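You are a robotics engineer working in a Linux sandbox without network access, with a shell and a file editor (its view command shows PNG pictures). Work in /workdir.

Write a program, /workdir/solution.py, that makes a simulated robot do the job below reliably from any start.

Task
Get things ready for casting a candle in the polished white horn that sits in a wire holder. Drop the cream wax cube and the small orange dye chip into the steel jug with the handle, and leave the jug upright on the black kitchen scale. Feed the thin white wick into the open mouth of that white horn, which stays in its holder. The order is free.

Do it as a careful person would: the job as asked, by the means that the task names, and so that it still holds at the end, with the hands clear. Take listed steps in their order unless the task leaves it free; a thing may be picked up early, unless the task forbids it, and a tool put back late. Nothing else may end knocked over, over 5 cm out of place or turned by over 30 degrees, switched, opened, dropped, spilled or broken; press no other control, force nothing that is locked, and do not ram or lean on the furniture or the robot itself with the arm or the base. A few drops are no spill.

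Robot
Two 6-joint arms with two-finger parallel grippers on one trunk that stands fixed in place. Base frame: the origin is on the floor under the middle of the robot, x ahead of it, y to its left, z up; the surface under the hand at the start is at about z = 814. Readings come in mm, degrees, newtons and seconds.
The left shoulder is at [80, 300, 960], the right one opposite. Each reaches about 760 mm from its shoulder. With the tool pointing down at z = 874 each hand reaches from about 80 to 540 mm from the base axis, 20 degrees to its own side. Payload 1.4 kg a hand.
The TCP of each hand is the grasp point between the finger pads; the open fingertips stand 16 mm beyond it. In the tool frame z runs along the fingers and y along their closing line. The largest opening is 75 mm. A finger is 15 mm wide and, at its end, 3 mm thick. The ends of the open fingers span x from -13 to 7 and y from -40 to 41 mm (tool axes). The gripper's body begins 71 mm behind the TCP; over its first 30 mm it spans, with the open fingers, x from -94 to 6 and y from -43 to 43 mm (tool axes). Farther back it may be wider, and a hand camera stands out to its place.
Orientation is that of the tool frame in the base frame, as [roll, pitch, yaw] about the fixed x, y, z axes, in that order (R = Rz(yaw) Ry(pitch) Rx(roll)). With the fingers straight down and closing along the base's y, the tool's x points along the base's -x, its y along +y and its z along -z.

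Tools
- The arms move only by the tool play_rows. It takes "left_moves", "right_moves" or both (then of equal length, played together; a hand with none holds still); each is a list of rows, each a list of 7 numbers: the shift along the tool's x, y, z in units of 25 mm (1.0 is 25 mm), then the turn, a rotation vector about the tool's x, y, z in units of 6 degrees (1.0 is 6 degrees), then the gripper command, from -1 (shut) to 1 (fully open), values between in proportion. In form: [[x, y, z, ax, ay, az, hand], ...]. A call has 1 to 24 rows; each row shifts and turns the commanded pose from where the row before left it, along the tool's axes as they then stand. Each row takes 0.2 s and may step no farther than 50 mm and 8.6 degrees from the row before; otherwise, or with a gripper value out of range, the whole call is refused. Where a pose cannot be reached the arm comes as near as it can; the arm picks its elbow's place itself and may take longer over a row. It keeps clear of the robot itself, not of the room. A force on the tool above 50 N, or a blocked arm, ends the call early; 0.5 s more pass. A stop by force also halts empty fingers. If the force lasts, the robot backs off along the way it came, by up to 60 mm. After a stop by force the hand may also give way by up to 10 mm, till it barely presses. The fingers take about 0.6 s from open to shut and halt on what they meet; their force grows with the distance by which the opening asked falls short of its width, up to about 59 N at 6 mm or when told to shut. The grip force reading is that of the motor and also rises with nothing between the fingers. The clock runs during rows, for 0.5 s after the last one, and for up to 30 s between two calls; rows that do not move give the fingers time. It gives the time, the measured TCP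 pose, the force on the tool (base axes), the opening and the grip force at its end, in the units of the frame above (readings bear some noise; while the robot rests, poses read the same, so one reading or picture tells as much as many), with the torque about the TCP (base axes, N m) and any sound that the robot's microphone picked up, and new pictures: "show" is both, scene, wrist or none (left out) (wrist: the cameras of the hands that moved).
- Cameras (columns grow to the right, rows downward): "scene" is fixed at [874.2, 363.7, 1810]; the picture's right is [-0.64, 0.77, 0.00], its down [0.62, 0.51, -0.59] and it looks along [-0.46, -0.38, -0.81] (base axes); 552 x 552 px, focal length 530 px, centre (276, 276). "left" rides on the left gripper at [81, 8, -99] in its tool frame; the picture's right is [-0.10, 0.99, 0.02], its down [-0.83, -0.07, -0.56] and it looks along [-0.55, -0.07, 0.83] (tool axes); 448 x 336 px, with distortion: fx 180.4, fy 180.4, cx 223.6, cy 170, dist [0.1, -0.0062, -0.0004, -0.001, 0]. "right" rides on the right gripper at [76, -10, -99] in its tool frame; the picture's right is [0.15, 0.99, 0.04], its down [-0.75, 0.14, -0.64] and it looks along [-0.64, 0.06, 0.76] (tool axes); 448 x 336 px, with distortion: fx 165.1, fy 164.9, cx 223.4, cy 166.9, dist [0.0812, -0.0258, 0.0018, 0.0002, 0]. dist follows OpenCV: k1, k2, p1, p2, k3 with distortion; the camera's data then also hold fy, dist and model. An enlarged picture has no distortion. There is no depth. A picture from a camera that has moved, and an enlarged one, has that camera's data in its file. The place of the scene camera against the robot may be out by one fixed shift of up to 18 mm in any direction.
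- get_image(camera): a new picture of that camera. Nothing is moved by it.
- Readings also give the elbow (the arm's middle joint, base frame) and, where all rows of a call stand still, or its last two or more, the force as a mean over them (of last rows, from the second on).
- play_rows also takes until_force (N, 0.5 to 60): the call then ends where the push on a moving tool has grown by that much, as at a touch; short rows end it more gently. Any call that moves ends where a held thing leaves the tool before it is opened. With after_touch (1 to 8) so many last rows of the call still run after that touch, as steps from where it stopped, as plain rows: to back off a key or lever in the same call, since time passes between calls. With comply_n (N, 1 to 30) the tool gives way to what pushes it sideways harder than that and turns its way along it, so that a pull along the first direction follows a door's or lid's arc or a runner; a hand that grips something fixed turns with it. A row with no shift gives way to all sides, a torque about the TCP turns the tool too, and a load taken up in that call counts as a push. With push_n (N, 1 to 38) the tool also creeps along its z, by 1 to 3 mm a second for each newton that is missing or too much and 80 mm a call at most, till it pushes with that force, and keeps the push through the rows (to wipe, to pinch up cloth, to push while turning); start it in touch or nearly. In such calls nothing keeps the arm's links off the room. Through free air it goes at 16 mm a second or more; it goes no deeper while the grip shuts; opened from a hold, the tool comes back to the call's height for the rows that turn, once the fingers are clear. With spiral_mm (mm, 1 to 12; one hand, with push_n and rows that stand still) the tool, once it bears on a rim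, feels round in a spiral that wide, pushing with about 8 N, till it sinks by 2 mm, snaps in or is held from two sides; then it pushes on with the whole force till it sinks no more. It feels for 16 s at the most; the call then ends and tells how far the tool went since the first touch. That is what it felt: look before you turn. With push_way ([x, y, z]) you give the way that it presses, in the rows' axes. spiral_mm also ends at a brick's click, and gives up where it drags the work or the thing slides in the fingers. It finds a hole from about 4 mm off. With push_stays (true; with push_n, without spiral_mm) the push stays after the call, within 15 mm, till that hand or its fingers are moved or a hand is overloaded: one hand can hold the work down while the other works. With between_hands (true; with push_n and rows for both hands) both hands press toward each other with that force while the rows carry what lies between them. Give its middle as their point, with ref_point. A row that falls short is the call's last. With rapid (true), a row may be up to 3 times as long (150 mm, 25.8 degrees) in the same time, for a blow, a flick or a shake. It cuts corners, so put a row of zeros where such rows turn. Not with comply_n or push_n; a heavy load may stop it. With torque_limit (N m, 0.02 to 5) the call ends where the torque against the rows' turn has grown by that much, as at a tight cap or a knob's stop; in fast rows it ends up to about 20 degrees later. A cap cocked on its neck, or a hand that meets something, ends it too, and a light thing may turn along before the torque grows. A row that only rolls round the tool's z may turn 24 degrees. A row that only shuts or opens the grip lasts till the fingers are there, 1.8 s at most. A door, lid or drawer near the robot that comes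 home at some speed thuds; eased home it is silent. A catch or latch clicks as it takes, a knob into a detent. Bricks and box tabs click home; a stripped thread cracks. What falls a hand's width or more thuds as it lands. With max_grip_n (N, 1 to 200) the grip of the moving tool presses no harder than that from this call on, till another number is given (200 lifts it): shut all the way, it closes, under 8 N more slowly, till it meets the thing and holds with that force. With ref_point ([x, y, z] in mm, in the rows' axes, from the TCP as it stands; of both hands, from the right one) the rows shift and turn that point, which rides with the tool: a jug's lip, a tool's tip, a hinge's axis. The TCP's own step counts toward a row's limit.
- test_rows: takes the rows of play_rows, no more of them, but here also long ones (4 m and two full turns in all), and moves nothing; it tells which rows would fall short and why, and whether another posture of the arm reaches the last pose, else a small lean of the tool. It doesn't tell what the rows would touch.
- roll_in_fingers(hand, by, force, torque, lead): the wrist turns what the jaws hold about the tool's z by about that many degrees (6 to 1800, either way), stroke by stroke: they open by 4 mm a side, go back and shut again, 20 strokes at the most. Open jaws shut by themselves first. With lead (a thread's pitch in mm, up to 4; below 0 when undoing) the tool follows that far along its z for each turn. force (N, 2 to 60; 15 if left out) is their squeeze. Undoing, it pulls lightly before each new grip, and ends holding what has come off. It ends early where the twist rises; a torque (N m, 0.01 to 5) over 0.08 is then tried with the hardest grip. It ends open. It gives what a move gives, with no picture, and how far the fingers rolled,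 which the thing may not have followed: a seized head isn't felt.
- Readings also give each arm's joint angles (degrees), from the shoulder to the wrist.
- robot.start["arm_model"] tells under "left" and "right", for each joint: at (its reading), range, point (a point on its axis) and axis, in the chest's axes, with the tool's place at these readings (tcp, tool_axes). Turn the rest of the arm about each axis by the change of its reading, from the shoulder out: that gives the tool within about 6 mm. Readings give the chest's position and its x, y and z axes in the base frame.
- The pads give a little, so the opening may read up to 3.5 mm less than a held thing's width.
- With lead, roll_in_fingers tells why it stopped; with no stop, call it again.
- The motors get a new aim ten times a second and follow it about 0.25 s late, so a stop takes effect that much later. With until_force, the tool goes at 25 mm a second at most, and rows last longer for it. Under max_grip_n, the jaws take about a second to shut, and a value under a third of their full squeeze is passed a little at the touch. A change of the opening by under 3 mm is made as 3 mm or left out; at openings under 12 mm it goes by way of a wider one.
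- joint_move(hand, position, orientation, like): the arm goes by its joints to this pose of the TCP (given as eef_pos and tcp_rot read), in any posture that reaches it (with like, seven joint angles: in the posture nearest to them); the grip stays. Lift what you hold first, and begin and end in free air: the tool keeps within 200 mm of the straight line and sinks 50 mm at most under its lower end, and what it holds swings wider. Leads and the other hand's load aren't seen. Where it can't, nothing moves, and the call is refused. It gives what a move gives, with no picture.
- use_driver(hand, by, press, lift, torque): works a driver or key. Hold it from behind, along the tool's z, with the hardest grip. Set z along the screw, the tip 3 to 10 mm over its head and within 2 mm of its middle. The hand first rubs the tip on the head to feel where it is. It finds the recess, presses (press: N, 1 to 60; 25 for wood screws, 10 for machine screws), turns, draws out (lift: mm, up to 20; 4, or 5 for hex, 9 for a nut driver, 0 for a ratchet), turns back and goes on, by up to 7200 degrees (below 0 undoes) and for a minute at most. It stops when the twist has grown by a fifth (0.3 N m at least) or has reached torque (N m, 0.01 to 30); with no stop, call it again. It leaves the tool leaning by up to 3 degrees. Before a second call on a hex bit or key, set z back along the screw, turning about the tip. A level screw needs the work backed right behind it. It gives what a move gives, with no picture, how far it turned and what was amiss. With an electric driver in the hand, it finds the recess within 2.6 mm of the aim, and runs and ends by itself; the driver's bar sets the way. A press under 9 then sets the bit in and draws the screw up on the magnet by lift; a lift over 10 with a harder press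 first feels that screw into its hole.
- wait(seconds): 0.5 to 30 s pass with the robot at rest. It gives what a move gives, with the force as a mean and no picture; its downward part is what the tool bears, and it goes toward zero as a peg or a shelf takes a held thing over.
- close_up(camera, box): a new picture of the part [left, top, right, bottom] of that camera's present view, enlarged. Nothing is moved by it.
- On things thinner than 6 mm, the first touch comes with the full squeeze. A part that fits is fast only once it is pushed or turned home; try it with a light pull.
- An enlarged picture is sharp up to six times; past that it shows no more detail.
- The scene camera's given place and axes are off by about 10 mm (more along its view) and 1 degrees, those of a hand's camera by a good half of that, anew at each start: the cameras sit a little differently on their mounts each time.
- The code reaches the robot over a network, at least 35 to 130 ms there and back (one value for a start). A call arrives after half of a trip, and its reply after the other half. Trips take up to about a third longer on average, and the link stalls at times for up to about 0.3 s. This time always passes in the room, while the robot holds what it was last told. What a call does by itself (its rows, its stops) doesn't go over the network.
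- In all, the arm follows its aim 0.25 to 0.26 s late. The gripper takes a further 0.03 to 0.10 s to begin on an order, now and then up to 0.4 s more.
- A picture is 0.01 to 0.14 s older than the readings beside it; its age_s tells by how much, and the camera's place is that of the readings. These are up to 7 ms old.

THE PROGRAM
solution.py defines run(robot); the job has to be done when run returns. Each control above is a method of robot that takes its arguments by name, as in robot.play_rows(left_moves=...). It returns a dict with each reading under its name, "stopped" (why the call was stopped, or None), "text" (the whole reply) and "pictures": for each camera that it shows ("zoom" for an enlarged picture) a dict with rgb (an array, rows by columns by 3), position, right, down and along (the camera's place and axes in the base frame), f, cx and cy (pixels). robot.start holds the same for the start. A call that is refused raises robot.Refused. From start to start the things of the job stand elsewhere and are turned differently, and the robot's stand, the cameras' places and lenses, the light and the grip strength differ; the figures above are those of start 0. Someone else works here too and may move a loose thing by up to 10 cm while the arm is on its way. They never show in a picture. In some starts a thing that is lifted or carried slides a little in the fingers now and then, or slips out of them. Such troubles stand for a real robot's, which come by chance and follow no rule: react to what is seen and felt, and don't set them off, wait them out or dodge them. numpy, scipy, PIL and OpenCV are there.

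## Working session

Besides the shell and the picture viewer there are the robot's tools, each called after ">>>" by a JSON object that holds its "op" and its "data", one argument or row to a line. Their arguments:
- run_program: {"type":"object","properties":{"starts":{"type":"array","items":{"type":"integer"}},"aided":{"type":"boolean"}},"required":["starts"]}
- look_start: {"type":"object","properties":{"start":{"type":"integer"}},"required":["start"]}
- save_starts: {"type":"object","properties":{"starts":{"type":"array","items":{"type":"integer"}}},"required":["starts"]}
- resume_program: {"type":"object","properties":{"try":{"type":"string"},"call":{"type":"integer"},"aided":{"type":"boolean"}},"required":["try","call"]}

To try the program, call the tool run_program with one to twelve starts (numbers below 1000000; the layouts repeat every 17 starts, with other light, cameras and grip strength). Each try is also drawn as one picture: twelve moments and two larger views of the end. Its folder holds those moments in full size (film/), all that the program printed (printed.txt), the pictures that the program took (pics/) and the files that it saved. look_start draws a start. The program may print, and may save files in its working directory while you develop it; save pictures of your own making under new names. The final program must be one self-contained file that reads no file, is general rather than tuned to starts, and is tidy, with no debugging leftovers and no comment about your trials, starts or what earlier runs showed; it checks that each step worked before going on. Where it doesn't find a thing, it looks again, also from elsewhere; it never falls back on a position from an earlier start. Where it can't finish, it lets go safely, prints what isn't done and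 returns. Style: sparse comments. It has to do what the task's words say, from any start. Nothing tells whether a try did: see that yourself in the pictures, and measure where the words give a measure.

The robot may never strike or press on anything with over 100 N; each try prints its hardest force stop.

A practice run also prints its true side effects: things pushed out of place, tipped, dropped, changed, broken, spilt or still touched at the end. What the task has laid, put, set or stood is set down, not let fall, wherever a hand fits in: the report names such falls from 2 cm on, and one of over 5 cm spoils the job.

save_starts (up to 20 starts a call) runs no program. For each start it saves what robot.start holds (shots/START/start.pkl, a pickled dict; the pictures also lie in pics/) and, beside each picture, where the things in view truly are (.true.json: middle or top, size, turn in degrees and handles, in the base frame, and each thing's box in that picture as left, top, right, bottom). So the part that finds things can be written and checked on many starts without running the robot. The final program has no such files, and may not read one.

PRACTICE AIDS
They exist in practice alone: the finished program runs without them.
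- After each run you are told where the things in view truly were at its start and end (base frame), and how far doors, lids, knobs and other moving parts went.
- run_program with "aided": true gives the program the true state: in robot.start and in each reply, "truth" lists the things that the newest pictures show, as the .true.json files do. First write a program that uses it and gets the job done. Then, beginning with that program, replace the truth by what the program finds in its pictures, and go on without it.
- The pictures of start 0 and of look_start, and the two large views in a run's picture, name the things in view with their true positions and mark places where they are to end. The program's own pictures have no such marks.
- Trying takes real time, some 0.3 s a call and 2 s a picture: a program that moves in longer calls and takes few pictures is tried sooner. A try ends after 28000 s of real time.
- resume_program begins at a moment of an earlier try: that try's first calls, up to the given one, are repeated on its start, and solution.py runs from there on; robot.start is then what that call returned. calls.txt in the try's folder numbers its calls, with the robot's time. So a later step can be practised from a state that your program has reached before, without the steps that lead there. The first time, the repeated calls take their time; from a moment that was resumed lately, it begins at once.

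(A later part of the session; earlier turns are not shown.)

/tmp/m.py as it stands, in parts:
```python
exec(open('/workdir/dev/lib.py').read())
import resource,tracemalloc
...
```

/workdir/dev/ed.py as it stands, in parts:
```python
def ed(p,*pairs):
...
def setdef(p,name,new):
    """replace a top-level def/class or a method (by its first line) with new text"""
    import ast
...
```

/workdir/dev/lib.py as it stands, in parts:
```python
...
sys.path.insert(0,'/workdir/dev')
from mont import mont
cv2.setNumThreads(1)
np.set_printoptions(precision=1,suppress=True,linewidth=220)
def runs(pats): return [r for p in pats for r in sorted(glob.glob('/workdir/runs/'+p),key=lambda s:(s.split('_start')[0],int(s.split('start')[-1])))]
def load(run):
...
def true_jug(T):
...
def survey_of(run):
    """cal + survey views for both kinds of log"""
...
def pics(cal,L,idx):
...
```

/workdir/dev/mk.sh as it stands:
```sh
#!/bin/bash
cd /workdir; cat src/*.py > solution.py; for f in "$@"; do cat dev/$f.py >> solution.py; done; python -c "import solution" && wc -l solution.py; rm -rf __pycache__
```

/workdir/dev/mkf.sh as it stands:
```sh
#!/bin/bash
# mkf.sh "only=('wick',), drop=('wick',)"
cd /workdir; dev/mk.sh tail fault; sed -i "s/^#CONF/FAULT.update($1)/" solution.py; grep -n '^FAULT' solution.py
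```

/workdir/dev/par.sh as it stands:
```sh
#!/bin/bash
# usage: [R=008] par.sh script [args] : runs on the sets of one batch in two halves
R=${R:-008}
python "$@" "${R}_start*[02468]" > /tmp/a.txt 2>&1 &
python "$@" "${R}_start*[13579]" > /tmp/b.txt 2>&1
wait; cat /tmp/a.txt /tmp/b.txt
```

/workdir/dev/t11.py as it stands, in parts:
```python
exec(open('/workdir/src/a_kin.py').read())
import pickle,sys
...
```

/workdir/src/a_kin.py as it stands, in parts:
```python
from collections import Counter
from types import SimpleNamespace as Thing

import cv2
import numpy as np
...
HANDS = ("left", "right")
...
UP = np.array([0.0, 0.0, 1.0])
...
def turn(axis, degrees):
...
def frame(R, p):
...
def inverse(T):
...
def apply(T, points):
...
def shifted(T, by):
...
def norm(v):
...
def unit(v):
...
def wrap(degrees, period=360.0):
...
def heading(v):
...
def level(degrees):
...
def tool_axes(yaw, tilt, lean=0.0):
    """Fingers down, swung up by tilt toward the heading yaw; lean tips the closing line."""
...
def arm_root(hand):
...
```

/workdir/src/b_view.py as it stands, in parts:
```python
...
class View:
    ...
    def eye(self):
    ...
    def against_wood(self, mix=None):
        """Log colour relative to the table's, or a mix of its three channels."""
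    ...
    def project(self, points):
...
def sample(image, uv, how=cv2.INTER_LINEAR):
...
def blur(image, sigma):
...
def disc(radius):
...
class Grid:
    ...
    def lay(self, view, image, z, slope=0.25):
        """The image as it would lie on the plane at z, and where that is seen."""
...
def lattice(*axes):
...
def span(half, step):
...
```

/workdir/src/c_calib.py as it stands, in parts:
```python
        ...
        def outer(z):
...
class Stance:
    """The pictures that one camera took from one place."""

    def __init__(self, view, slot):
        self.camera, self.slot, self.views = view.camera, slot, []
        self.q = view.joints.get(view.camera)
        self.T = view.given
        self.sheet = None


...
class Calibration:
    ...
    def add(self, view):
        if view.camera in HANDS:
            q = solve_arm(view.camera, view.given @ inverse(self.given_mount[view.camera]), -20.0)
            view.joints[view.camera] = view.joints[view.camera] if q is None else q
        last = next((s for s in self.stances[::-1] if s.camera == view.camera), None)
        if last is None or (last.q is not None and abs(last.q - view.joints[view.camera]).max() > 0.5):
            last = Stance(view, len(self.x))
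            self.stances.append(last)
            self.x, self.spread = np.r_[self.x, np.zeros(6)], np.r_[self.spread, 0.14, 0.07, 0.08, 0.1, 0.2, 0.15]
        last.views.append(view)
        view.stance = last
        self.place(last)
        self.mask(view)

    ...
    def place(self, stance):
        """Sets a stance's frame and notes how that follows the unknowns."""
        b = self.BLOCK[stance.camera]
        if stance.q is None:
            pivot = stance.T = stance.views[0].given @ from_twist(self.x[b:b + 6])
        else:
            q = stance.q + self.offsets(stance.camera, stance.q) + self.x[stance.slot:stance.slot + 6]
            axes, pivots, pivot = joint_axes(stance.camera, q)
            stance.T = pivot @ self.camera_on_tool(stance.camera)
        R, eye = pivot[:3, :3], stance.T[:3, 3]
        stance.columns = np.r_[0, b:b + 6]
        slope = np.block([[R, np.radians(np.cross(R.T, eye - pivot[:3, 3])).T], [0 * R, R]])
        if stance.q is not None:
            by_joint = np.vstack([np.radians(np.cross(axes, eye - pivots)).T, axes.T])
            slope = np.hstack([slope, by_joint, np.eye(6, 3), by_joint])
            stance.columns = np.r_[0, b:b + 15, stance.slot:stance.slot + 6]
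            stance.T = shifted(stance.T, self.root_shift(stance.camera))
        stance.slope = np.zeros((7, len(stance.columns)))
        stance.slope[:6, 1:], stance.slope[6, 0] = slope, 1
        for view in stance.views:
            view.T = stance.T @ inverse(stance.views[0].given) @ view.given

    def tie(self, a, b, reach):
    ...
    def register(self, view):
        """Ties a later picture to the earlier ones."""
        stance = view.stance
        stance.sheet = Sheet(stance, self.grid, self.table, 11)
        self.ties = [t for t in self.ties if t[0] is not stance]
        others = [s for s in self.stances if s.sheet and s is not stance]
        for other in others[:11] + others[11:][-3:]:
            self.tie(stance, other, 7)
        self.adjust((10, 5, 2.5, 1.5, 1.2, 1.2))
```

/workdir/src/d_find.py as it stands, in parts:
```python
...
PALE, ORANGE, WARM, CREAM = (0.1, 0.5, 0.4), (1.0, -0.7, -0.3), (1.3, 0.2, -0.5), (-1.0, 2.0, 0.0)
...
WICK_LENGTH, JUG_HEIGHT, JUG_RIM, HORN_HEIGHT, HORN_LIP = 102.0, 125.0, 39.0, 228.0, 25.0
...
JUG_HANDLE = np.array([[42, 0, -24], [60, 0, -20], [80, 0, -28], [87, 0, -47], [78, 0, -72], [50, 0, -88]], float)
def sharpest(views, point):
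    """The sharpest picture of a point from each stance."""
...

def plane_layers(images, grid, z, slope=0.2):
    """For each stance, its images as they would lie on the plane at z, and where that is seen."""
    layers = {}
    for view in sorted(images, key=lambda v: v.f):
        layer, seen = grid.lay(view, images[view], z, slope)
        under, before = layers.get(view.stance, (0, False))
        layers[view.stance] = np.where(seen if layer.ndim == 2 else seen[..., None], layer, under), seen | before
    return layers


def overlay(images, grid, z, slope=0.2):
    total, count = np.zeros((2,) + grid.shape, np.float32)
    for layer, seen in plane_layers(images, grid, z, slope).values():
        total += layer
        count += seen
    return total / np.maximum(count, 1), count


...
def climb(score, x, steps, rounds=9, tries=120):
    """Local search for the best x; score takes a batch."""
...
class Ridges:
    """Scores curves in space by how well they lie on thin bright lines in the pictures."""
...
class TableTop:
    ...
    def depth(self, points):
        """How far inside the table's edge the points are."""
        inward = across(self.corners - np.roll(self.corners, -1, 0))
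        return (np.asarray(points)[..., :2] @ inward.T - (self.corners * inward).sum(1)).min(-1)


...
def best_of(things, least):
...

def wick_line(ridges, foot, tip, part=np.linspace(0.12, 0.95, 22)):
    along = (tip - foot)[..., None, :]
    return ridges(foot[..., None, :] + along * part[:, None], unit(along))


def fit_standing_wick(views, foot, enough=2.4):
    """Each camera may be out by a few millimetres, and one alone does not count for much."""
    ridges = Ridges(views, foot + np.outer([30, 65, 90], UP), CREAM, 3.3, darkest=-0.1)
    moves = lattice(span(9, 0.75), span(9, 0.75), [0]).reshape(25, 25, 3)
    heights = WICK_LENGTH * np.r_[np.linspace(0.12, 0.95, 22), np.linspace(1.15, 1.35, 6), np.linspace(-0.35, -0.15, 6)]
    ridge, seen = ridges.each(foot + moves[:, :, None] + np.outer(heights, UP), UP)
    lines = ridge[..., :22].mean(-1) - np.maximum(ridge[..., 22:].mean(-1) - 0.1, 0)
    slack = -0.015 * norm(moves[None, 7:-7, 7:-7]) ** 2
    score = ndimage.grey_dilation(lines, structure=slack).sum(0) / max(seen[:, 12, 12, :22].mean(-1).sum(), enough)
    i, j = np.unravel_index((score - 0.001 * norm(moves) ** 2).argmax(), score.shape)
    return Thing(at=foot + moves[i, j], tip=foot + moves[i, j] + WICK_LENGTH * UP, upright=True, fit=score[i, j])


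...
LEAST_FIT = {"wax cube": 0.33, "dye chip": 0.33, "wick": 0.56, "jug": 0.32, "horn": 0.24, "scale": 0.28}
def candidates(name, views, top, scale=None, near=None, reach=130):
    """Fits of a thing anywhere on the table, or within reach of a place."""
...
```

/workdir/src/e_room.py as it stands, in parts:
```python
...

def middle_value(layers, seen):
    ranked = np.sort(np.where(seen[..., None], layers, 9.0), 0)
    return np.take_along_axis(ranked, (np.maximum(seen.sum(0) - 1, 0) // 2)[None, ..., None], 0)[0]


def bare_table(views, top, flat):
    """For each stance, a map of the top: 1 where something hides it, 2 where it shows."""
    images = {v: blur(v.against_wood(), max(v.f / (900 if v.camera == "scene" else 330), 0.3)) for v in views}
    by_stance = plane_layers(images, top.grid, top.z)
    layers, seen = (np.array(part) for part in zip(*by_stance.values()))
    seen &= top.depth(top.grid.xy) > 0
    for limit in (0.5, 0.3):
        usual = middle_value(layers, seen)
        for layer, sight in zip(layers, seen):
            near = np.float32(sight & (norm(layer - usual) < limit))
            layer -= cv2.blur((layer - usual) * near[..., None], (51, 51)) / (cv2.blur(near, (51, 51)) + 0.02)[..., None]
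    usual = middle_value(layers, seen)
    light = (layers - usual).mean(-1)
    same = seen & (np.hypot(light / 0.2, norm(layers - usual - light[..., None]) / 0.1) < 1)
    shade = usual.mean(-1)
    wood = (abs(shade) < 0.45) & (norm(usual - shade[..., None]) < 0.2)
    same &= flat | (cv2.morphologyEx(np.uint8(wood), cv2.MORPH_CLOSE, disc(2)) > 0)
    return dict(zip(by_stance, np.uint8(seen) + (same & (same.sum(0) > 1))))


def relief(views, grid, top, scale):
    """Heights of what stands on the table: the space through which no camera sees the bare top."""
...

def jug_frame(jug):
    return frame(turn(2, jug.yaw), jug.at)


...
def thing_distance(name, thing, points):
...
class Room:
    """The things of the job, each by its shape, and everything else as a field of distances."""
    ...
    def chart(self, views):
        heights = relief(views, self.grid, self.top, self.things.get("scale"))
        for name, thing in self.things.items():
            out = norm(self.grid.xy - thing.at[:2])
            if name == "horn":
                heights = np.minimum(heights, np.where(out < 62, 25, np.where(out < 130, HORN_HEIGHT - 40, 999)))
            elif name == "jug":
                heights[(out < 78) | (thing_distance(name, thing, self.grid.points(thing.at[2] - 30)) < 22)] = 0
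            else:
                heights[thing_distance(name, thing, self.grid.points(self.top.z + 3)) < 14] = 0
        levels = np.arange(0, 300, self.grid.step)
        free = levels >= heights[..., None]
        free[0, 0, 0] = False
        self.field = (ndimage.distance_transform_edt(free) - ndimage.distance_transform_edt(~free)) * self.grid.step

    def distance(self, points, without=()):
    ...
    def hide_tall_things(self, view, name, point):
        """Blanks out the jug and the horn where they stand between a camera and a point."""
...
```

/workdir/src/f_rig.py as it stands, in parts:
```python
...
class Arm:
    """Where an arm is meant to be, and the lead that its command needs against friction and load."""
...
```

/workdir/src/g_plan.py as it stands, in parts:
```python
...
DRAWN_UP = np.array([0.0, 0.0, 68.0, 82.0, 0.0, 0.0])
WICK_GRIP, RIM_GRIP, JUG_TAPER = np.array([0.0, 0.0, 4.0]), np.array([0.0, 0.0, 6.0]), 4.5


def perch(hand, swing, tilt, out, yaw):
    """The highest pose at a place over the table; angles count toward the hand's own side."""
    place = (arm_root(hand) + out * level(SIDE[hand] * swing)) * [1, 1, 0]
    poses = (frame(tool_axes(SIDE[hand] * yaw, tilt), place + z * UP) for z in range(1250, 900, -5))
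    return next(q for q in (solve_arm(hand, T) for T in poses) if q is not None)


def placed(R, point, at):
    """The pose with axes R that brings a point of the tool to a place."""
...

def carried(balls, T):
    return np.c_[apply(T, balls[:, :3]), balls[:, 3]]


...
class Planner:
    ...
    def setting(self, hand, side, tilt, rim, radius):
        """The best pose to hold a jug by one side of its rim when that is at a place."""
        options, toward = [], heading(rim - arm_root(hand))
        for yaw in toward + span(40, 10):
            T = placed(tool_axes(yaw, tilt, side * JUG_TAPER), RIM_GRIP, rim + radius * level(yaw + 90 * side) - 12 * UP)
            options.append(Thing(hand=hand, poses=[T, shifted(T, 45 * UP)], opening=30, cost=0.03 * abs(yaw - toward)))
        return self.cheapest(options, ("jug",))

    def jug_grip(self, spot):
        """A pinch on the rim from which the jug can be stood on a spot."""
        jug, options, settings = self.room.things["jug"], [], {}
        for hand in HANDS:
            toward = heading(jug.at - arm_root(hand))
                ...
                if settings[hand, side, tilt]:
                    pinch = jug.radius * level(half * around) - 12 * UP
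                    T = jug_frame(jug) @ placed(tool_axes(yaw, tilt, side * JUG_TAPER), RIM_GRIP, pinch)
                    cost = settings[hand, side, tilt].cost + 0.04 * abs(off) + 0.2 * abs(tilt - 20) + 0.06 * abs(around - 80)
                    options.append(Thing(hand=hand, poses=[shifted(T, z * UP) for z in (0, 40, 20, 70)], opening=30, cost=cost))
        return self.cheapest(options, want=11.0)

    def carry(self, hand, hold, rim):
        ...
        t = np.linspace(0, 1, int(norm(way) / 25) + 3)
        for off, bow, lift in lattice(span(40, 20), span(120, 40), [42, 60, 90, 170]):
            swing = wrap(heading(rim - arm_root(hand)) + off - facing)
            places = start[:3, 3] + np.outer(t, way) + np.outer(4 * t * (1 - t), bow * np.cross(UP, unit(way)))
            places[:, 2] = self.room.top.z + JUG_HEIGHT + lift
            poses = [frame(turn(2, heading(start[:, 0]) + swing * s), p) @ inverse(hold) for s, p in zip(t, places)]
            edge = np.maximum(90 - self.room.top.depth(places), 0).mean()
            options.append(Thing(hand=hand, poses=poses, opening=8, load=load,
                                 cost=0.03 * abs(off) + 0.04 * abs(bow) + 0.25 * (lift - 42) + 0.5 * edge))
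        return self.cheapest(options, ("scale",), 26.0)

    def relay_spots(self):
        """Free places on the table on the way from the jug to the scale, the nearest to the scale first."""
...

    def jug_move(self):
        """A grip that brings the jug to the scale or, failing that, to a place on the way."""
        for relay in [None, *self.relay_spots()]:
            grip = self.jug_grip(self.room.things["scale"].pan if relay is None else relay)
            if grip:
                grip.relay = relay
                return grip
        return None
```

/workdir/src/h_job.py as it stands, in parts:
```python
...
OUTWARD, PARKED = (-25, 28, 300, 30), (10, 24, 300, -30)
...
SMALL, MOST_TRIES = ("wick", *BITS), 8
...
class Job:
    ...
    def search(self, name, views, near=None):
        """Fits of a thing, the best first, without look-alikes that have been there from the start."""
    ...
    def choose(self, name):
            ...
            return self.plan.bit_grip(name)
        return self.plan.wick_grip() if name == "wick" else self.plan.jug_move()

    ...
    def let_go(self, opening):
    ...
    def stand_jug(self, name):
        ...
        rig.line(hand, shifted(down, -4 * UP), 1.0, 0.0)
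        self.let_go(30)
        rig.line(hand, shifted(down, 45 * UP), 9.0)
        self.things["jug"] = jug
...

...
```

```bash
cd /workdir && python - <<'E'
import sys; sys.path.insert(0,'/workdir/dev')
from ed import *
ed('src/a_kin.py','from types import SimpleNamespace as Thing\n','from types import SimpleNamespace as Thing\nfrom weakref import WeakKeyDictionary\n')
ed('src/c_calib.py',
'''    """The pictures that one camera took from one place."""
''','''    """One place of a camera, with its pictures for as long as they are in use."""
''',
'self.camera, self.slot, self.views = view.camera, slot, []','self.camera, self.slot, self.views = view.camera, slot, WeakKeyDictionary()',
'        self.T = view.given\n','        self.T = self.given = view.given\n',
'        last.views.append(view)\n','        last.views[view] = inverse(last.given) @ view.given\n',
'stance.views[0].given @ from_twist','stance.given @ from_twist',
'''        for view in stance.views:
            view.T = stance.T @ inverse(stance.views[0].given) @ view.given
''','''        for view, aside in stance.views.items():
            view.T = stance.T @ aside
''',
'''        for other in others[:11] + others[11:][-3:]:
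            self.tie(stance, other, 7)
''','''        for other in others[:11] + others[11:][-3:]:
            self.tie(stance, other, 7)
        for other in others[11:-3]:
            other.sheet = None
''')
E
python /tmp/m.py; python dev/t30.py '011_*' '013_*' '014_*' | cut -c1-170
```

```text
load 128 [0, 0]
views 148 [25, 38]
solve 201 [65, 86]
top 214 [68, 99]
wax cube 298 [68, 155]
dye chip 311 [68, 155]
wick 312 [68, 156]
jug 327 [68, 156]
horn 327 [68, 156]
scale 327 [68, 101]
chart 376 [86, 238]
011_start20 l t48 F 54.1 open 6.6  | around  -69 deep 8 fz 0.0 SLIP
011_start20 l t48 F 54.4 open 6.3  | around  -70 deep 8 fz 0.0 SLIP
011_start20 l t48 F 54.2 open 6.6  | around  -63 deep 8 fz 0.0 SLIP
011_start20 l t48 F 53.6 open 6.6 6.6 6.6 6.6 6.6 6.6 | around  -63 deep 8 lift [36. 42.] fz -6.7 
011_start21 r t30 F 54.1 open 5.6 5.6 5.6 5.6 5.6 | around   70 deep 6 lift [48. 51.] fz -3.9 
011_start22 l t30 F 53.4 open 5.0 5.0 5.0 5.0 5.0 5.0 | around   64 deep 5 lift [42. 46.] fz -6.2 
011_start23 r t42 F 50.9 open 6.4 6.4 6.4 6.4 6.4 6.4 | around  -39 deep 4 lift [42. 42.] fz -3.6 
011_start24 l t42 F 58.9 open 6.4 6.1 6.1 6.1 6.1 | around  -61 deep 8 fz -4.4 
011_start25 l t48 F 52.2 open 7.4 7.4 7.4 7.4 7.4 7.4 7.4 | around  -82 deep 9 lift [35. 37.] fz -4.6 
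011_start26 r t42 F 52.6 open 5.9 5.9 5.9 5.9 5.9 5.9 | around   56 deep 9 lift [42. 45.] fz -3.1 
011_start27 l t48 F 57.8 open 7.3 7.3 7.3 7.3 7.3 7.3 | around   65 deep 7 lift [36. 39.] fz -4.0 
013_start34 r t42 F 59.6 open 5.8 5.8 5.8 5.8 5.3 5.1 | around  -81 deep 3 lift [38. 48.] fz -3.9 
013_start35 r t36 F 50.9 open 6.0 6.0 6.0 6.0 6.0 6.0 | around   28 deep 8 lift [39. 41.] fz -3.6 
013_start36 r t42 F 60.4 open 5.4 5.4 5.4 5.4 5.4 5.4 | around -124 deep 2 lift [44. 49.] fz -2.9 
013_start41 l t48 F 58.8 open 7.1 7.1 7.1 7.1 7.1 7.1 | around  -65 deep 9 lift [37. 39.] fz -4.5 
013_start43 r t42 F 53.5 open 5.7 5.7 5.7 5.7 5.7 5.7 | around   57 deep 8 lift [44. 47.] fz -3.4 
013_start44 l t48 F 56.3 open 6.9 6.9 6.9 6.9 6.9 6.9 | around   62 deep 8 lift [35. 38.] fz -4.1 
013_start45 l t36 F 59.9 open 5.4 5.4 5.4 5.4 5.4 5.4 | around  -68 deep 8 lift [40. 41.] fz -6.6 
013_start46 r t48 F 59.0 open 7.0 7.0 7.0 7.0 7.0 | around   54 deep 9 lift [43. 47.] fz -1.3 
013_start47 r t42 F 55.9 open 5.8 5.1 5.1 5.1 5.1 5.1 | around  135 deep 6 lift [38. 49.] fz -3.0 
013_start48 l t36 F 58.3 open 5.3 5.2 5.2 5.2 5.2 5.2 | around  -72 deep 7 lift [40. 43.] fz -5.9 
013_start49 l t42 F 59.8 open 6.0 5.5 5.5 5.5 5.5 5.5 | around  -67 deep 9 lift [33. 38.] fz -5.6 
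013_start50 l t48 F 59.1 open 7.3 7.3 7.3 7.3 7.3 7.3 | around  -84 deep 9 lift [36. 39.] fz -5.6 
014_start51 r t60 F 59.3 open 9.5  | around  -93 deep 8 fz 0.0 test
014_start51 r t54 F 59.0 open 7.6 7.6 | around  -86 deep 4 fz -6.3 SLIP
014_start51 r t48 F 59.6 open 6.5 6.5 5.7 5.7 5.3 5.3 | around  -89 deep 5 lift [34. 49.] fz -4.6 
014_start54 l t48 F 53.9 open 6.3 6.3 6.3 |  fz -3.4 test
014_start55 r t42 F 53.6 open 5.9 5.9 | around   76 deep 7 fz -3.0 SLIP
014_start55 r t24 F 53.9 open 5.7 3.8 3.8 5.0 | around   73 deep 5 fz -3.0 SLIP
014_start56 l t30 F 52.9 open 5.1 5.1 5.1 |  fz -5.8 test
014_start57 r t42 F 50.8 open 6.2 6.2 6.2 | around  -40 deep 6 fz -4.8 test
014_start57 r t24 F 51.0 open 5.6 5.6 5.4 5.4 5.4 | around  -78 deep 6 lift [37. 40.] fz -3.4 
014_start60 r t42 F 53.7 open 6.5 6.1 6.1 | around   56 deep 9 fz -4.2 test
014_start60 r t19 F 53.4 open 5.4 5.4 5.1 5.1 | around   68 deep 7 lift [45. 47.] fz -3.6 
014_start63 r t48 F 59.0 open 6.0 5.8 5.8 | around   41 deep 7 fz -1.7 test
014_start63 r t30 F 58.7 open 5.7 5.7 5.7 5.7 | around   74 deep 8 lift [39. 41.] fz -4.7 
014_start67 l t48 F 59.1 open 6.5 6.5 6.5 6.5 | around  -79 deep 7 fz -5.5 test
014_start67 r t19 F 59.0 open 4.9 4.9 4.9 4.9 | around   44 deep 19 lift [32. 27.] fz -5.0 
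```

```bash
cd /workdir && python - <<'E'
import sys; sys.path.insert(0,'/workdir/dev')
from ed import *
ed('src/a_kin.py','from types import','from functools import reduce\nfrom types import')
ed('src/d_find.py',
'''        return (np.asarray(points)[..., :2] @ inward.T - (self.corners * inward).sum(1)).min(-1)
''','''        xy = np.asarray(points)[..., :2]
        return reduce(np.minimum, (xy @ way - corner @ way for corner, way in zip(self.corners, inward)))
''')
setdef('src/d_find.py','plane_layers','''
def plane_layers(views, image_of, grid, z, slope=0.2):
    """For each stance, its images as they would lie on the plane at z, and where that is seen."""
    layers = {}
    for view in sorted(views, key=lambda v: v.f):
        layer, seen = grid.lay(view, image_of(view), z, slope)
        under, before = layers.get(view.stance, (0, False))
        layers[view.stance] = np.where(seen if layer.ndim == 2 else seen[..., None], layer, under), seen | before
    return layers
''')
ed('src/d_find.py','plane_layers(images, grid, z, slope).values()','plane_layers(images, images.get, grid, z, slope).values()',
', upright=True, fit=score','\x2c fit=score')
setdef('src/d_find.py','wick_line','')
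setdef('src/e_room.py','middle_value','''
def middle_value(layers, seen):
    ranked = np.where(seen[..., None], layers, 9.0)
    ranked.sort(0)
    return np.take_along_axis(ranked, (np.maximum(seen.sum(0) - 1, 0) // 2)[None, ..., None], 0)[0]


def light_and_tint(colour):
    light = colour.mean(-1)
    return abs(light), norm(colour - light[..., None])
''')
setdef('src/e_room.py','bare_table','''
def bare_table(views, top, flat):
    """For each stance, a map of the top: 1 where something hides it, 2 where it shows."""
    def colours(view):
        return blur(view.against_wood(), max(view.f / (900 if view.camera == "scene" else 330), 0.3))

    stances, parts = zip(*plane_layers(views, colours, top.grid, top.z).items())
    layers, seen = parts = [np.array(part) for part in zip(*parts)]
    seen &= top.depth(top.grid.xy) > 0
    for limit in (0.5, 0.3):
        usual = middle_value(layers, seen)
        for layer, sight in zip(layers, seen):
            near = np.float32(sight & (norm(layer - usual) < limit))
            cast = cv2.blur((layer - usual) * near[..., None], (51, 51))
            layer -= cast / (cv2.blur(near, (51, 51)) + 0.02)[..., None]
    usual = middle_value(layers, seen)
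    same = seen & [np.hypot(light / 0.2, tint / 0.1) < 1 for light, tint in (light_and_tint(c - usual) for c in layers)]
    light, tint = light_and_tint(usual)
    same &= flat | (cv2.morphologyEx(np.uint8((light < 0.45) & (tint < 0.2)), cv2.MORPH_CLOSE, disc(2)) > 0)
    return dict(zip(stances, np.uint8(seen) + (same & (same.sum(0) > 1))))
''')
E
python /tmp/m.py
```

```text
load 128 [0, 0]
views 150 [25, 38]
solve 202 [65, 86]
top 214 [68, 99]
wax cube 228 [68, 112]
dye chip 228 [68, 112]
wick 242 [68, 126]
jug 242 [68, 121]
horn 242 [68, 121]
scale 243 [68, 101]
chart 378 [86, 195]
```

```bash
cd /workdir && python - <<'E'
import sys; sys.path.insert(0,'/workdir/dev')
from ed import *
ed('src/e_room.py',
'''def jug_frame(jug):''','''def depth_within(space):
    """For a stack of level masks, how many cells it is from each cell to the nearest one outside."""
    flat = np.minimum([cv2.distanceTransform(np.uint8(layer), cv2.DIST_L2, 0) for layer in space], 999) ** 2
    rise = np.arange(len(space), dtype=np.float32)[:, None, None]
    return np.sqrt(np.dstack([(flat + (rise - z) ** 2).min(0) for z in rise]))


def jug_frame(jug):''',
'''        levels = np.arange(0, 300, self.grid.step)
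        free = levels >= heights[..., None]
        free[0, 0, 0] = False
        self.field = (ndimage.distance_transform_edt(free) - ndimage.distance_transform_edt(~free)) * self.grid.step
''','''        free = np.arange(0, 300, self.grid.step)[:, None, None] >= heights
        self.field = (depth_within(free) - depth_within(~free)) * self.grid.step
''')
E
cat >> /tmp/m.py <<'E'
tracemalloc.stop()
h=relief(V,room.grid,room.top,room.things['scale']); free=np.arange(0,300,5.)[:,None,None]>=h
t=time.time(); a=depth_within(free)-depth_within(~free); t1=time.time(); f=np.moveaxis(free,0,2); b=ndimage.distance_transform_edt(f)-ndimage.distance_transform_edt(~f); print(abs(a-b).max(), t1-t, time.time()-t1, a.dtype)
E
python /tmp/m.py
```

```text
load 128 [0, 0]
views 149 [25, 38]
solve 201 [65, 86]
top 214 [68, 99]
wax cube 228 [68, 112]
dye chip 228 [68, 112]
wick 242 [68, 126]
jug 245 [68, 121]
horn 245 [68, 121]
scale 245 [68, 101]
chart 265 [77, 118]
2.6326452342573248e-05 0.11360383033752441 0.3195958137512207 float32
```

```bash
cd /workdir && python - <<'E'
import sys; sys.path.insert(0,'/workdir/dev')
from ed import *
setdef('src/d_find.py','jug_rim','''
def jug_rim(batch):
    """Rims for rows of x, y, z, the handle's heading, radius and the slopes along x and y."""
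    around = np.arange(-177.0, 180, 6)
    spout = np.minimum(1 / np.cos(np.radians(np.maximum(38 - abs(around), 0))), 1.22)
    rim = level(batch[:, 3:4] + 180 + around)
    rim[..., 2] = (rim[..., :2] * batch[:, None, 5:]).sum(2)
    rim = unit(rim) * (batch[:, 4:5] * spout)[..., None]
    return batch[:, None, :3] + rim, unit(np.roll(rim, -1, 1) - np.roll(rim, 1, 1))


def jug_at(x, fit):
    return Thing(at=x[:3], yaw=wrap(x[3]), radius=x[4], axis=unit(np.r_[-x[5:], 1]), fit=fit)


def jug_frame(jug):
    side = unit(np.cross(jug.axis, level(jug.yaw)))
    return frame(np.c_[np.cross(side, jug.axis), side, jug.axis], jug.at)
''')
setdef('src/d_find.py','fit_jug','''
def fit_jug(views, at, yaw=0.0, radius=JUG_RIM, height=3.0, trust=0.0):
    near = at + radius * level(np.arange(0.0, 360, 60))
    rough, fine = Ridges(views, near, PALE, 6.0), Ridges(views, near, PALE, 3.5)
    x, _ = climb(lambda b: rough(*jug_rim(b)), np.r_[at, yaw, radius, 0, 0], [3, 3, height, 0, height / 3, 0, 0], 8)
    turned = x + np.outer(np.arange(0, 360, 6), np.eye(7)[3])
    handles = x[:3] + level(turned[:, 3:4]) * JUG_HANDLE[1:5, :1] + JUG_HANDLE[1:5, 2:] * UP
    wood = [sample(np.float32(v.wood) * v.free, v.project(handles)).mean(1) for v in sharpest(views, near)]
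    score = rough(*jug_rim(turned)) - 0.15 * sum(wood) / max(len(wood), 1) + trust * level(turned[:, 3]) @ level(yaw)
    steps = [1.5, 1.5, height / 2, 6, height / 4, 0, 0]
    return jug_at(*climb(lambda b: fine(*jug_rim(b)), turned[score.argmax()], steps, 8))


def fit_leaning_jug(views, T, radius):
    """Fits a jug near the frame T that need not be level, as when it hangs in the fingers or stands on an edge."""
    x = guess = np.r_[T[:3, 3], heading(T[:3, 0]), radius, -T[:2, 2] / T[2, 2]]
    for mm, steps in ((7.0, [4, 4, 4, 3, 0, 0.1, 0.1]), (3.5, [1.5, 1.5, 1.5, 3, 0, 0.04, 0.04])):
        ridges = Ridges(views, x[:3] + radius * level(np.arange(0.0, 360, 60)), PALE, mm)
        x, fit = climb(lambda b: ridges(*jug_rim(b)) - norm((b - guess) / [90, 90, 90, 120, 1, 2, 2]) ** 2, x, steps)
    return jug_at(x, fit)
''')
setdef('src/e_room.py','jug_frame','')
E
rm -f runs/*/cal.pkl
cat > dev/t31.py <<'E'
# hang of held jug from the scale glance
exec(open('/workdir/dev/lib.py').read())
import re
ims=[]
for run in runs(sys.argv[1:]):
    if not os.path.exists(run+'/log.pkl'): continue
    txt=open(run+'/log.txt').read(); cal,V,T=survey_of(run); L=load(run)
    c,yaw,h=true_jug(T); j0=fit_jug(V,c,yaw)
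    for part in re.split(r'== ',txt):
        if not part.startswith('jug') or 'jaws 0' not in part: continue
        a,b=part.split('jaws 0 -> '); hand=re.findall(r'choose jug (\w+)',a)[-1]; call=int(b.split()[3]); end=re.search(r'jaws 3\d .* call (\d+)',b)
        idx=[i for i,p in enumerate(L) if end and call<p['call']<int(end[1])]
        if not idx: continue
        W=pics(cal,L,idx[:3]); J=W[-1].truth['big wax jug']; c,yaw,_=true_jug(W[-1].truth); c[2]=J['centre'][2]+h/2
        t=time.time(); j=fit_leaning_jug(W,frame(turn(2,yaw+5),c+[3,-3,5]),j0.radius); F=jug_frame(j)
        low=apply(F,49*level(np.arange(0,360,5.))-h*UP)[:,2].min()
        print(run[-11:],''.join(v.camera[0] for v in sharpest(W,c+39*level(np.arange(0,360,60.)))),f'fit {j.fit:.2f} tilt {np.degrees(np.arccos(j.axis[2])):.1f} true~{np.degrees((np.diff(J["foot_top_z"])[0]-h)/88):.1f} low err {low-J["foot_top_z"][0]-(cal.table-T["big wax jug"]["foot_top_z"][0]):.1f}',j.at-c,f'{time.time()-t:.2f}s')
E
R=01[134] dev/par.sh dev/t31.py
```

```text
Traceback (most recent call last):
  File "/workdir/dev/t31.py", line 7, in <module>
    txt=open(run+'/log.txt').read(); cal,V,T=survey_of(run); L=load(run)
                                             ~~~~~~~~~^^^^^
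  File "<string>", line 41, in survey_of
TypeError: cannot pickle 'weakref.ReferenceType' object
Traceback (most recent call last):
  File "/workdir/dev/t31.py", line 7, in <module>
    txt=open(run+'/log.txt').read(); cal,V,T=survey_of(run); L=load(run)
                                             ~~~~~~~~~^^^^^
  File "<string>", line 41, in survey_of
TypeError: cannot pickle 'weakref.ReferenceType' object
```

```bash
cd /workdir && rm -f runs/*/cal.pkl && python - <<'E'
import sys; sys.path.insert(0,'/workdir/dev')
from ed import *
ed('dev/lib.py',"from mont import mont\n","from mont import mont\nimport copyreg; copyreg.pickle(WeakKeyDictionary,lambda w:(WeakKeyDictionary,(),None,None,iter(list(w.items()))))\n")
E
R=01[134] dev/par.sh dev/t31.py
```

```text
011_start20 lr fit 0.33 tilt 3.5 true~3.9 low err 3.3 [-5.8 -3.6  3.6] 0.04s
011_start22 ls fit 0.45 tilt 1.8 true~2.0 low err 0.7 [ 2.8 -4.9  1.8] 0.05s
011_start26  fit 0.00 tilt 0.0 true~2.0 low err 11.2 [ 3. -3.  5.] 0.02s
013_start34 rl fit 0.27 tilt 4.0 true~6.5 low err 1.0 [-0.3 -3.8  0.3] 0.04s
013_start36 rs fit 0.38 tilt 5.6 true~3.3 low err 0.1 [ 2.3 -2.9  2.2] 0.05s
013_start44 ls fit 0.16 tilt 9.6 true~2.0 low err -0.3 [-0.9  2.1  2.7] 0.05s
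013_start46 rs fit 0.53 tilt 1.6 true~2.6 low err 2.3 [ 1.7 -1.1  1.1] 0.05s
013_start48 l fit 0.55 tilt 8.4 true~2.0 low err 2.6 [ 6.  -4.9  6.6] 0.03s
013_start50 l fit 0.14 tilt 4.0 true~2.0 low err 9.0 [ -0.4 -14.1   9.2] 0.03s
014_start60 ls fit 0.40 tilt 9.5 true~1.3 low err -0.0 [ 2.2 -0.6  6.1] 0.05s
011_start21 rs fit 0.47 tilt 0.9 true~2.6 low err 0.4 [-0.5  4.   0.7] 0.05s
011_start23 rl fit 0.35 tilt 4.4 true~0.0 low err -1.5 [0.8 3.7 2.8] 0.04s
011_start25 ls fit 0.35 tilt 2.9 true~0.7 low err 6.9 [5.3 5.2 7.8] 0.05s
011_start27 ls fit 0.31 tilt 4.1 true~2.0 low err 3.8 [4.4 7.2 5.2] 0.05s
013_start35 rl fit 0.34 tilt 2.8 true~2.0 low err -0.6 [ 6.3 -1.9  0.4] 0.03s
013_start41 lrs fit 0.41 tilt 3.1 true~0.7 low err -0.5 [-1.   1.6  0.6] 0.06s
013_start43 ls fit 0.53 tilt 1.3 true~2.0 low err 7.7 [ 3.  -7.9  6.5] 0.03s
013_start45 l fit 0.58 tilt 1.3 true~1.3 low err -0.2 [-0.9 -1.6  0.9] 0.05s
013_start47 rl fit 0.00 tilt 0.0 true~7.2 low err 9.1 [ 3. -3.  5.] 0.01s
013_start49 lr fit 0.51 tilt 1.0 true~3.3 low err 5.6 [-4.9 -2.5  3.8] 0.04s
014_start51 rls fit 0.44 tilt 15.3 true~9.8 low err 8.8 [-0.3  2.5  9.1] 0.04s
014_start57 rl fit 0.48 tilt 1.9 true~2.0 low err 0.7 [2.3 1.  0.4] 0.04s
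014_start63 rl fit 0.62 tilt 0.6 true~1.3 low err 0.3 [ 4.7  0.1 -1.7] 0.04s
014_start67 rl fit 0.50 tilt 12.3 true~16.3 low err 2.9 [10.8 -2.5 -2.1] 0.05s
```

```bash
cd /workdir && python - <<'E'
import sys; sys.path.insert(0,'/workdir/dev')
from ed import *
ed('src/g_plan.py',
'np.array([0.0, 0.0, 6.0]), 4.5','np.array([-6.5, 0.0, -18.0]), 4.5',
'''def carried(balls, T):''','''def rim_pinch(yaw, tilt, side, radius):
    """The pose, from the middle of a jug's rim, that has its wall deep between the fingers."""
    point = RIM_GRIP * (1 - max(tilt - 48, 0) / 36)
    return placed(tool_axes(yaw, tilt, side * JUG_TAPER), point, (radius - 2.5) * level(yaw + 90 * side))


def carried(balls, T):''',
'''            T = placed(tool_axes(yaw, tilt, side * JUG_TAPER), RIM_GRIP, rim + radius * level(yaw + 90 * side) - 12 * UP)
            options.append(Thing(hand=hand, poses=[T, shifted(T, 45 * UP)], opening=30, cost=0.03 * abs(yaw - toward)))
''','''            T = shifted(rim_pinch(yaw, tilt, side, radius), rim)
            options.append(Thing(hand=hand, poses=[T, shifted(T, 50 * UP)], opening=32, cost=0.03 * abs(yaw - toward)))
''',
'''                    pinch = jug.radius * level(half * around) - 12 * UP
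                    T = jug_frame(jug) @ placed(tool_axes(yaw, tilt, side * JUG_TAPER), RIM_GRIP, pinch)
                    cost = settings[hand, side, tilt].cost + 0.04 * abs(off) + 0.2 * abs(tilt - 20) + 0.06 * abs(around - 80)
                    options.append(Thing(hand=hand, poses=[shifted(T, z * UP) for z in (0, 40, 20, 70)], opening=30, cost=cost))
''','''                    T = jug_frame(jug) @ rim_pinch(yaw, tilt, side, jug.radius)
                    cost = 0.04 * abs(off) + 0.2 * abs(tilt - 20) + 0.06 * abs(around - 80) + 0.3 * max(around - 115, 0)
                    options.append(Thing(hand=hand, poses=[shifted(T, z * jug.axis) for z in (0, 48, 20, 75)],
                                         opening=32, cost=cost + settings[hand, side, tilt].cost))
''',
'''        for off, bow, lift in lattice(span(40, 20), span(120, 40), [42, 60, 90, 170]):''',
'''        for off, bow, lift in lattice(span(40, 20), span(120, 40), [24, 42, 60, 90, 170]):''',
'''            places[:, 2] = self.room.top.z + JUG_HEIGHT + lift
''','''            places[:, 2] = self.room.top.z
            to_scale = thing_distance("scale", self.room.things["scale"], places)
            places[:, 2] += JUG_HEIGHT + np.maximum(lift, np.interp(to_scale, [75, 175], [42, 0]))
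''','0.25 * (lift - 42)','(lift / 30) ** 2')
setdef('src/g_plan.py','jug_move','''
    def jug_move(self):
        """A grip that brings the jug to the scale or, if that is awkward, to a place on the way."""
        best = None
        for relay in [None, *self.relay_spots()]:
            grip = self.jug_grip(self.room.things["scale"].pan if relay is None else relay)
            if grip:
                grip.relay, grip.cost = relay, grip.cost + RELAY_COST * (relay is not None)
                best = grip if not best or grip.cost < best.cost else best
            if best and best.cost < RELAY_COST + 8:
                break
        return best
''')
ed('src/g_plan.py','''

def perch(''','''RELAY_COST = 25.0


def perch(''')
ed('src/h_job.py','self.let_go(30)','self.let_go(grip.opening)','shifted(down, 45 * UP)','shifted(down, 50 * UP)')
E
sed -n 14,26p src/g_plan.py
cat > dev/t32.py <<'E'
# jug grips planned on logged surveys
exec(open('/workdir/dev/lib.py').read())
def world(run):
    cal,V,T=survey_of(run)
    if not os.path.exists(run+'/room2.pkl'):
        room=Room(); room.top=TableTop(V,cal.table)
        for n in ("jug","horn","scale",*SMALL):
            for v in V: room.hide_tall_things(v,n,None)
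            t=best_of(candidates(n,V,room.top),0.8*LEAST_FIT[n])
            if t: room.things[n]=t
        room.chart(V); pickle.dump(room,open(run+'/room2.pkl','wb'))
    room=pickle.load(open(run+'/room2.pkl','rb'))
    rig=Thing(cal=cal,arms={h:Arm(h,perch(h,*PARKED)) for h in HANDS}); return Planner(rig,room)
def opt(o):
    if not o: return 'NONE'
    R = o.poses[0]; tilt = np.degrees(np.arccos(-R[2, 2])); yaw = heading(R[:3, 1]) - 90
    return f"{o.hand} t{tilt:.0f} off{wrap(yaw-heading(R[:3,3]-arm_root(o.hand))):.0f} room{o.room:.1f} cost{o.cost:.0f}"
if __name__=='__main__' and 't32' in sys.argv[0]:
  for run in runs(sys.argv[1:]):
    P=world(run); j=P.room.things['jug']; t=time.time(); g=P.jug_move()
    print(run[-11:],opt(g),g and g.relay,g and f"around {wrap(heading(g.poses[0][:3,3]-j.at)-j.yaw):.0f}",f'{time.time()-t:.1f}s')
E
R=01[13] dev/par.sh dev/t32.py
```

```text
FINGER_BALLS = finger_balls()
BODY_BALLS = np.vstack([lattice([-76, -44, -12], [-40, -14, 14, 40], [-83], [20]),
                        [[-44, 0, -122, 38], [20, 0, -118, 12], [50, 0, -116, 12]]])
DRAWN_UP = np.array([0.0, 0.0, 68.0, 82.0, 0.0, 0.0])
WICK_GRIP, RIM_GRIP, JUG_TAPER = np.array([0.0, 0.0, 4.0]), np.array([-6.5, 0.0, -18.0]), 4.5
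RELAY_COST = 25.0


def perch(hand, swing, tilt, out, yaw):
    """The highest pose at a place over the table; angles count toward the hand's own side."""
    place = (arm_root(hand) + out * level(SIDE[hand] * swing)) * [1, 1, 0]
    poses = (frame(tool_axes(SIDE[hand] * yaw, tilt), place + z * UP) for z in range(1250, 900, -5))
    return next(q for q in (solve_arm(hand, T) for T in poses) if q is not None)
011_start20 left t54 off-30 room5.7 cost15 None around -87 0.3s
011_start22 left t30 off24 room11.2 cost3 None around 79 0.3s
011_start24 left t48 off-17 room6.1 cost13 None around -87 0.3s
011_start26 right t48 off25 room5.9 cost14 None around 61 0.2s
013_start34 right t48 off-10 room6.3 cost12 None around -61 0.3s
013_start36 right t42 off23 room7.8 cost13 None around 45 0.4s
013_start44 left t48 off25 room6.0 cost13 None around 87 0.3s
013_start46 right t54 off27 room5.8 cost16 None around 53 0.3s
013_start48 left t42 off-43 room7.7 cost9 None around -85 0.3s
013_start50 left t48 off-62 room5.9 cost15 None around -61 0.4s
011_start21 right t30 off34 room11.1 cost4 None around 61 0.3s
011_start23 left t48 off-9 room6.2 cost11 None around 69 0.4s
011_start25 left t54 off-59 room5.6 cost17 None around -61 0.3s
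011_start27 left t48 off27 room6.0 cost13 None around 87 0.3s
013_start35 right t54 off55 room6.0 cost16 None around 53 0.3s
013_start41 left t48 off-16 room6.2 cost13 None around -87 0.3s
013_start43 right t48 off24 room5.9 cost14 None around 61 0.2s
013_start45 left t42 off-29 room8.0 cost8 None around -85 0.3s
013_start47 left t54 off-12 room5.8 cost14 None around -95 0.4s
013_start49 left t48 off-22 room6.1 cost13 None around -87 0.4s
```

```bash
cd /workdir
dev/mkf.sh "only=('jug',), drop=()"
```

```text
2049 solution.py
2016:FAULT = dict(only=None, drop=('wick',), times=1)
2017:FAULT.update(only=('jug',), drop=())
```

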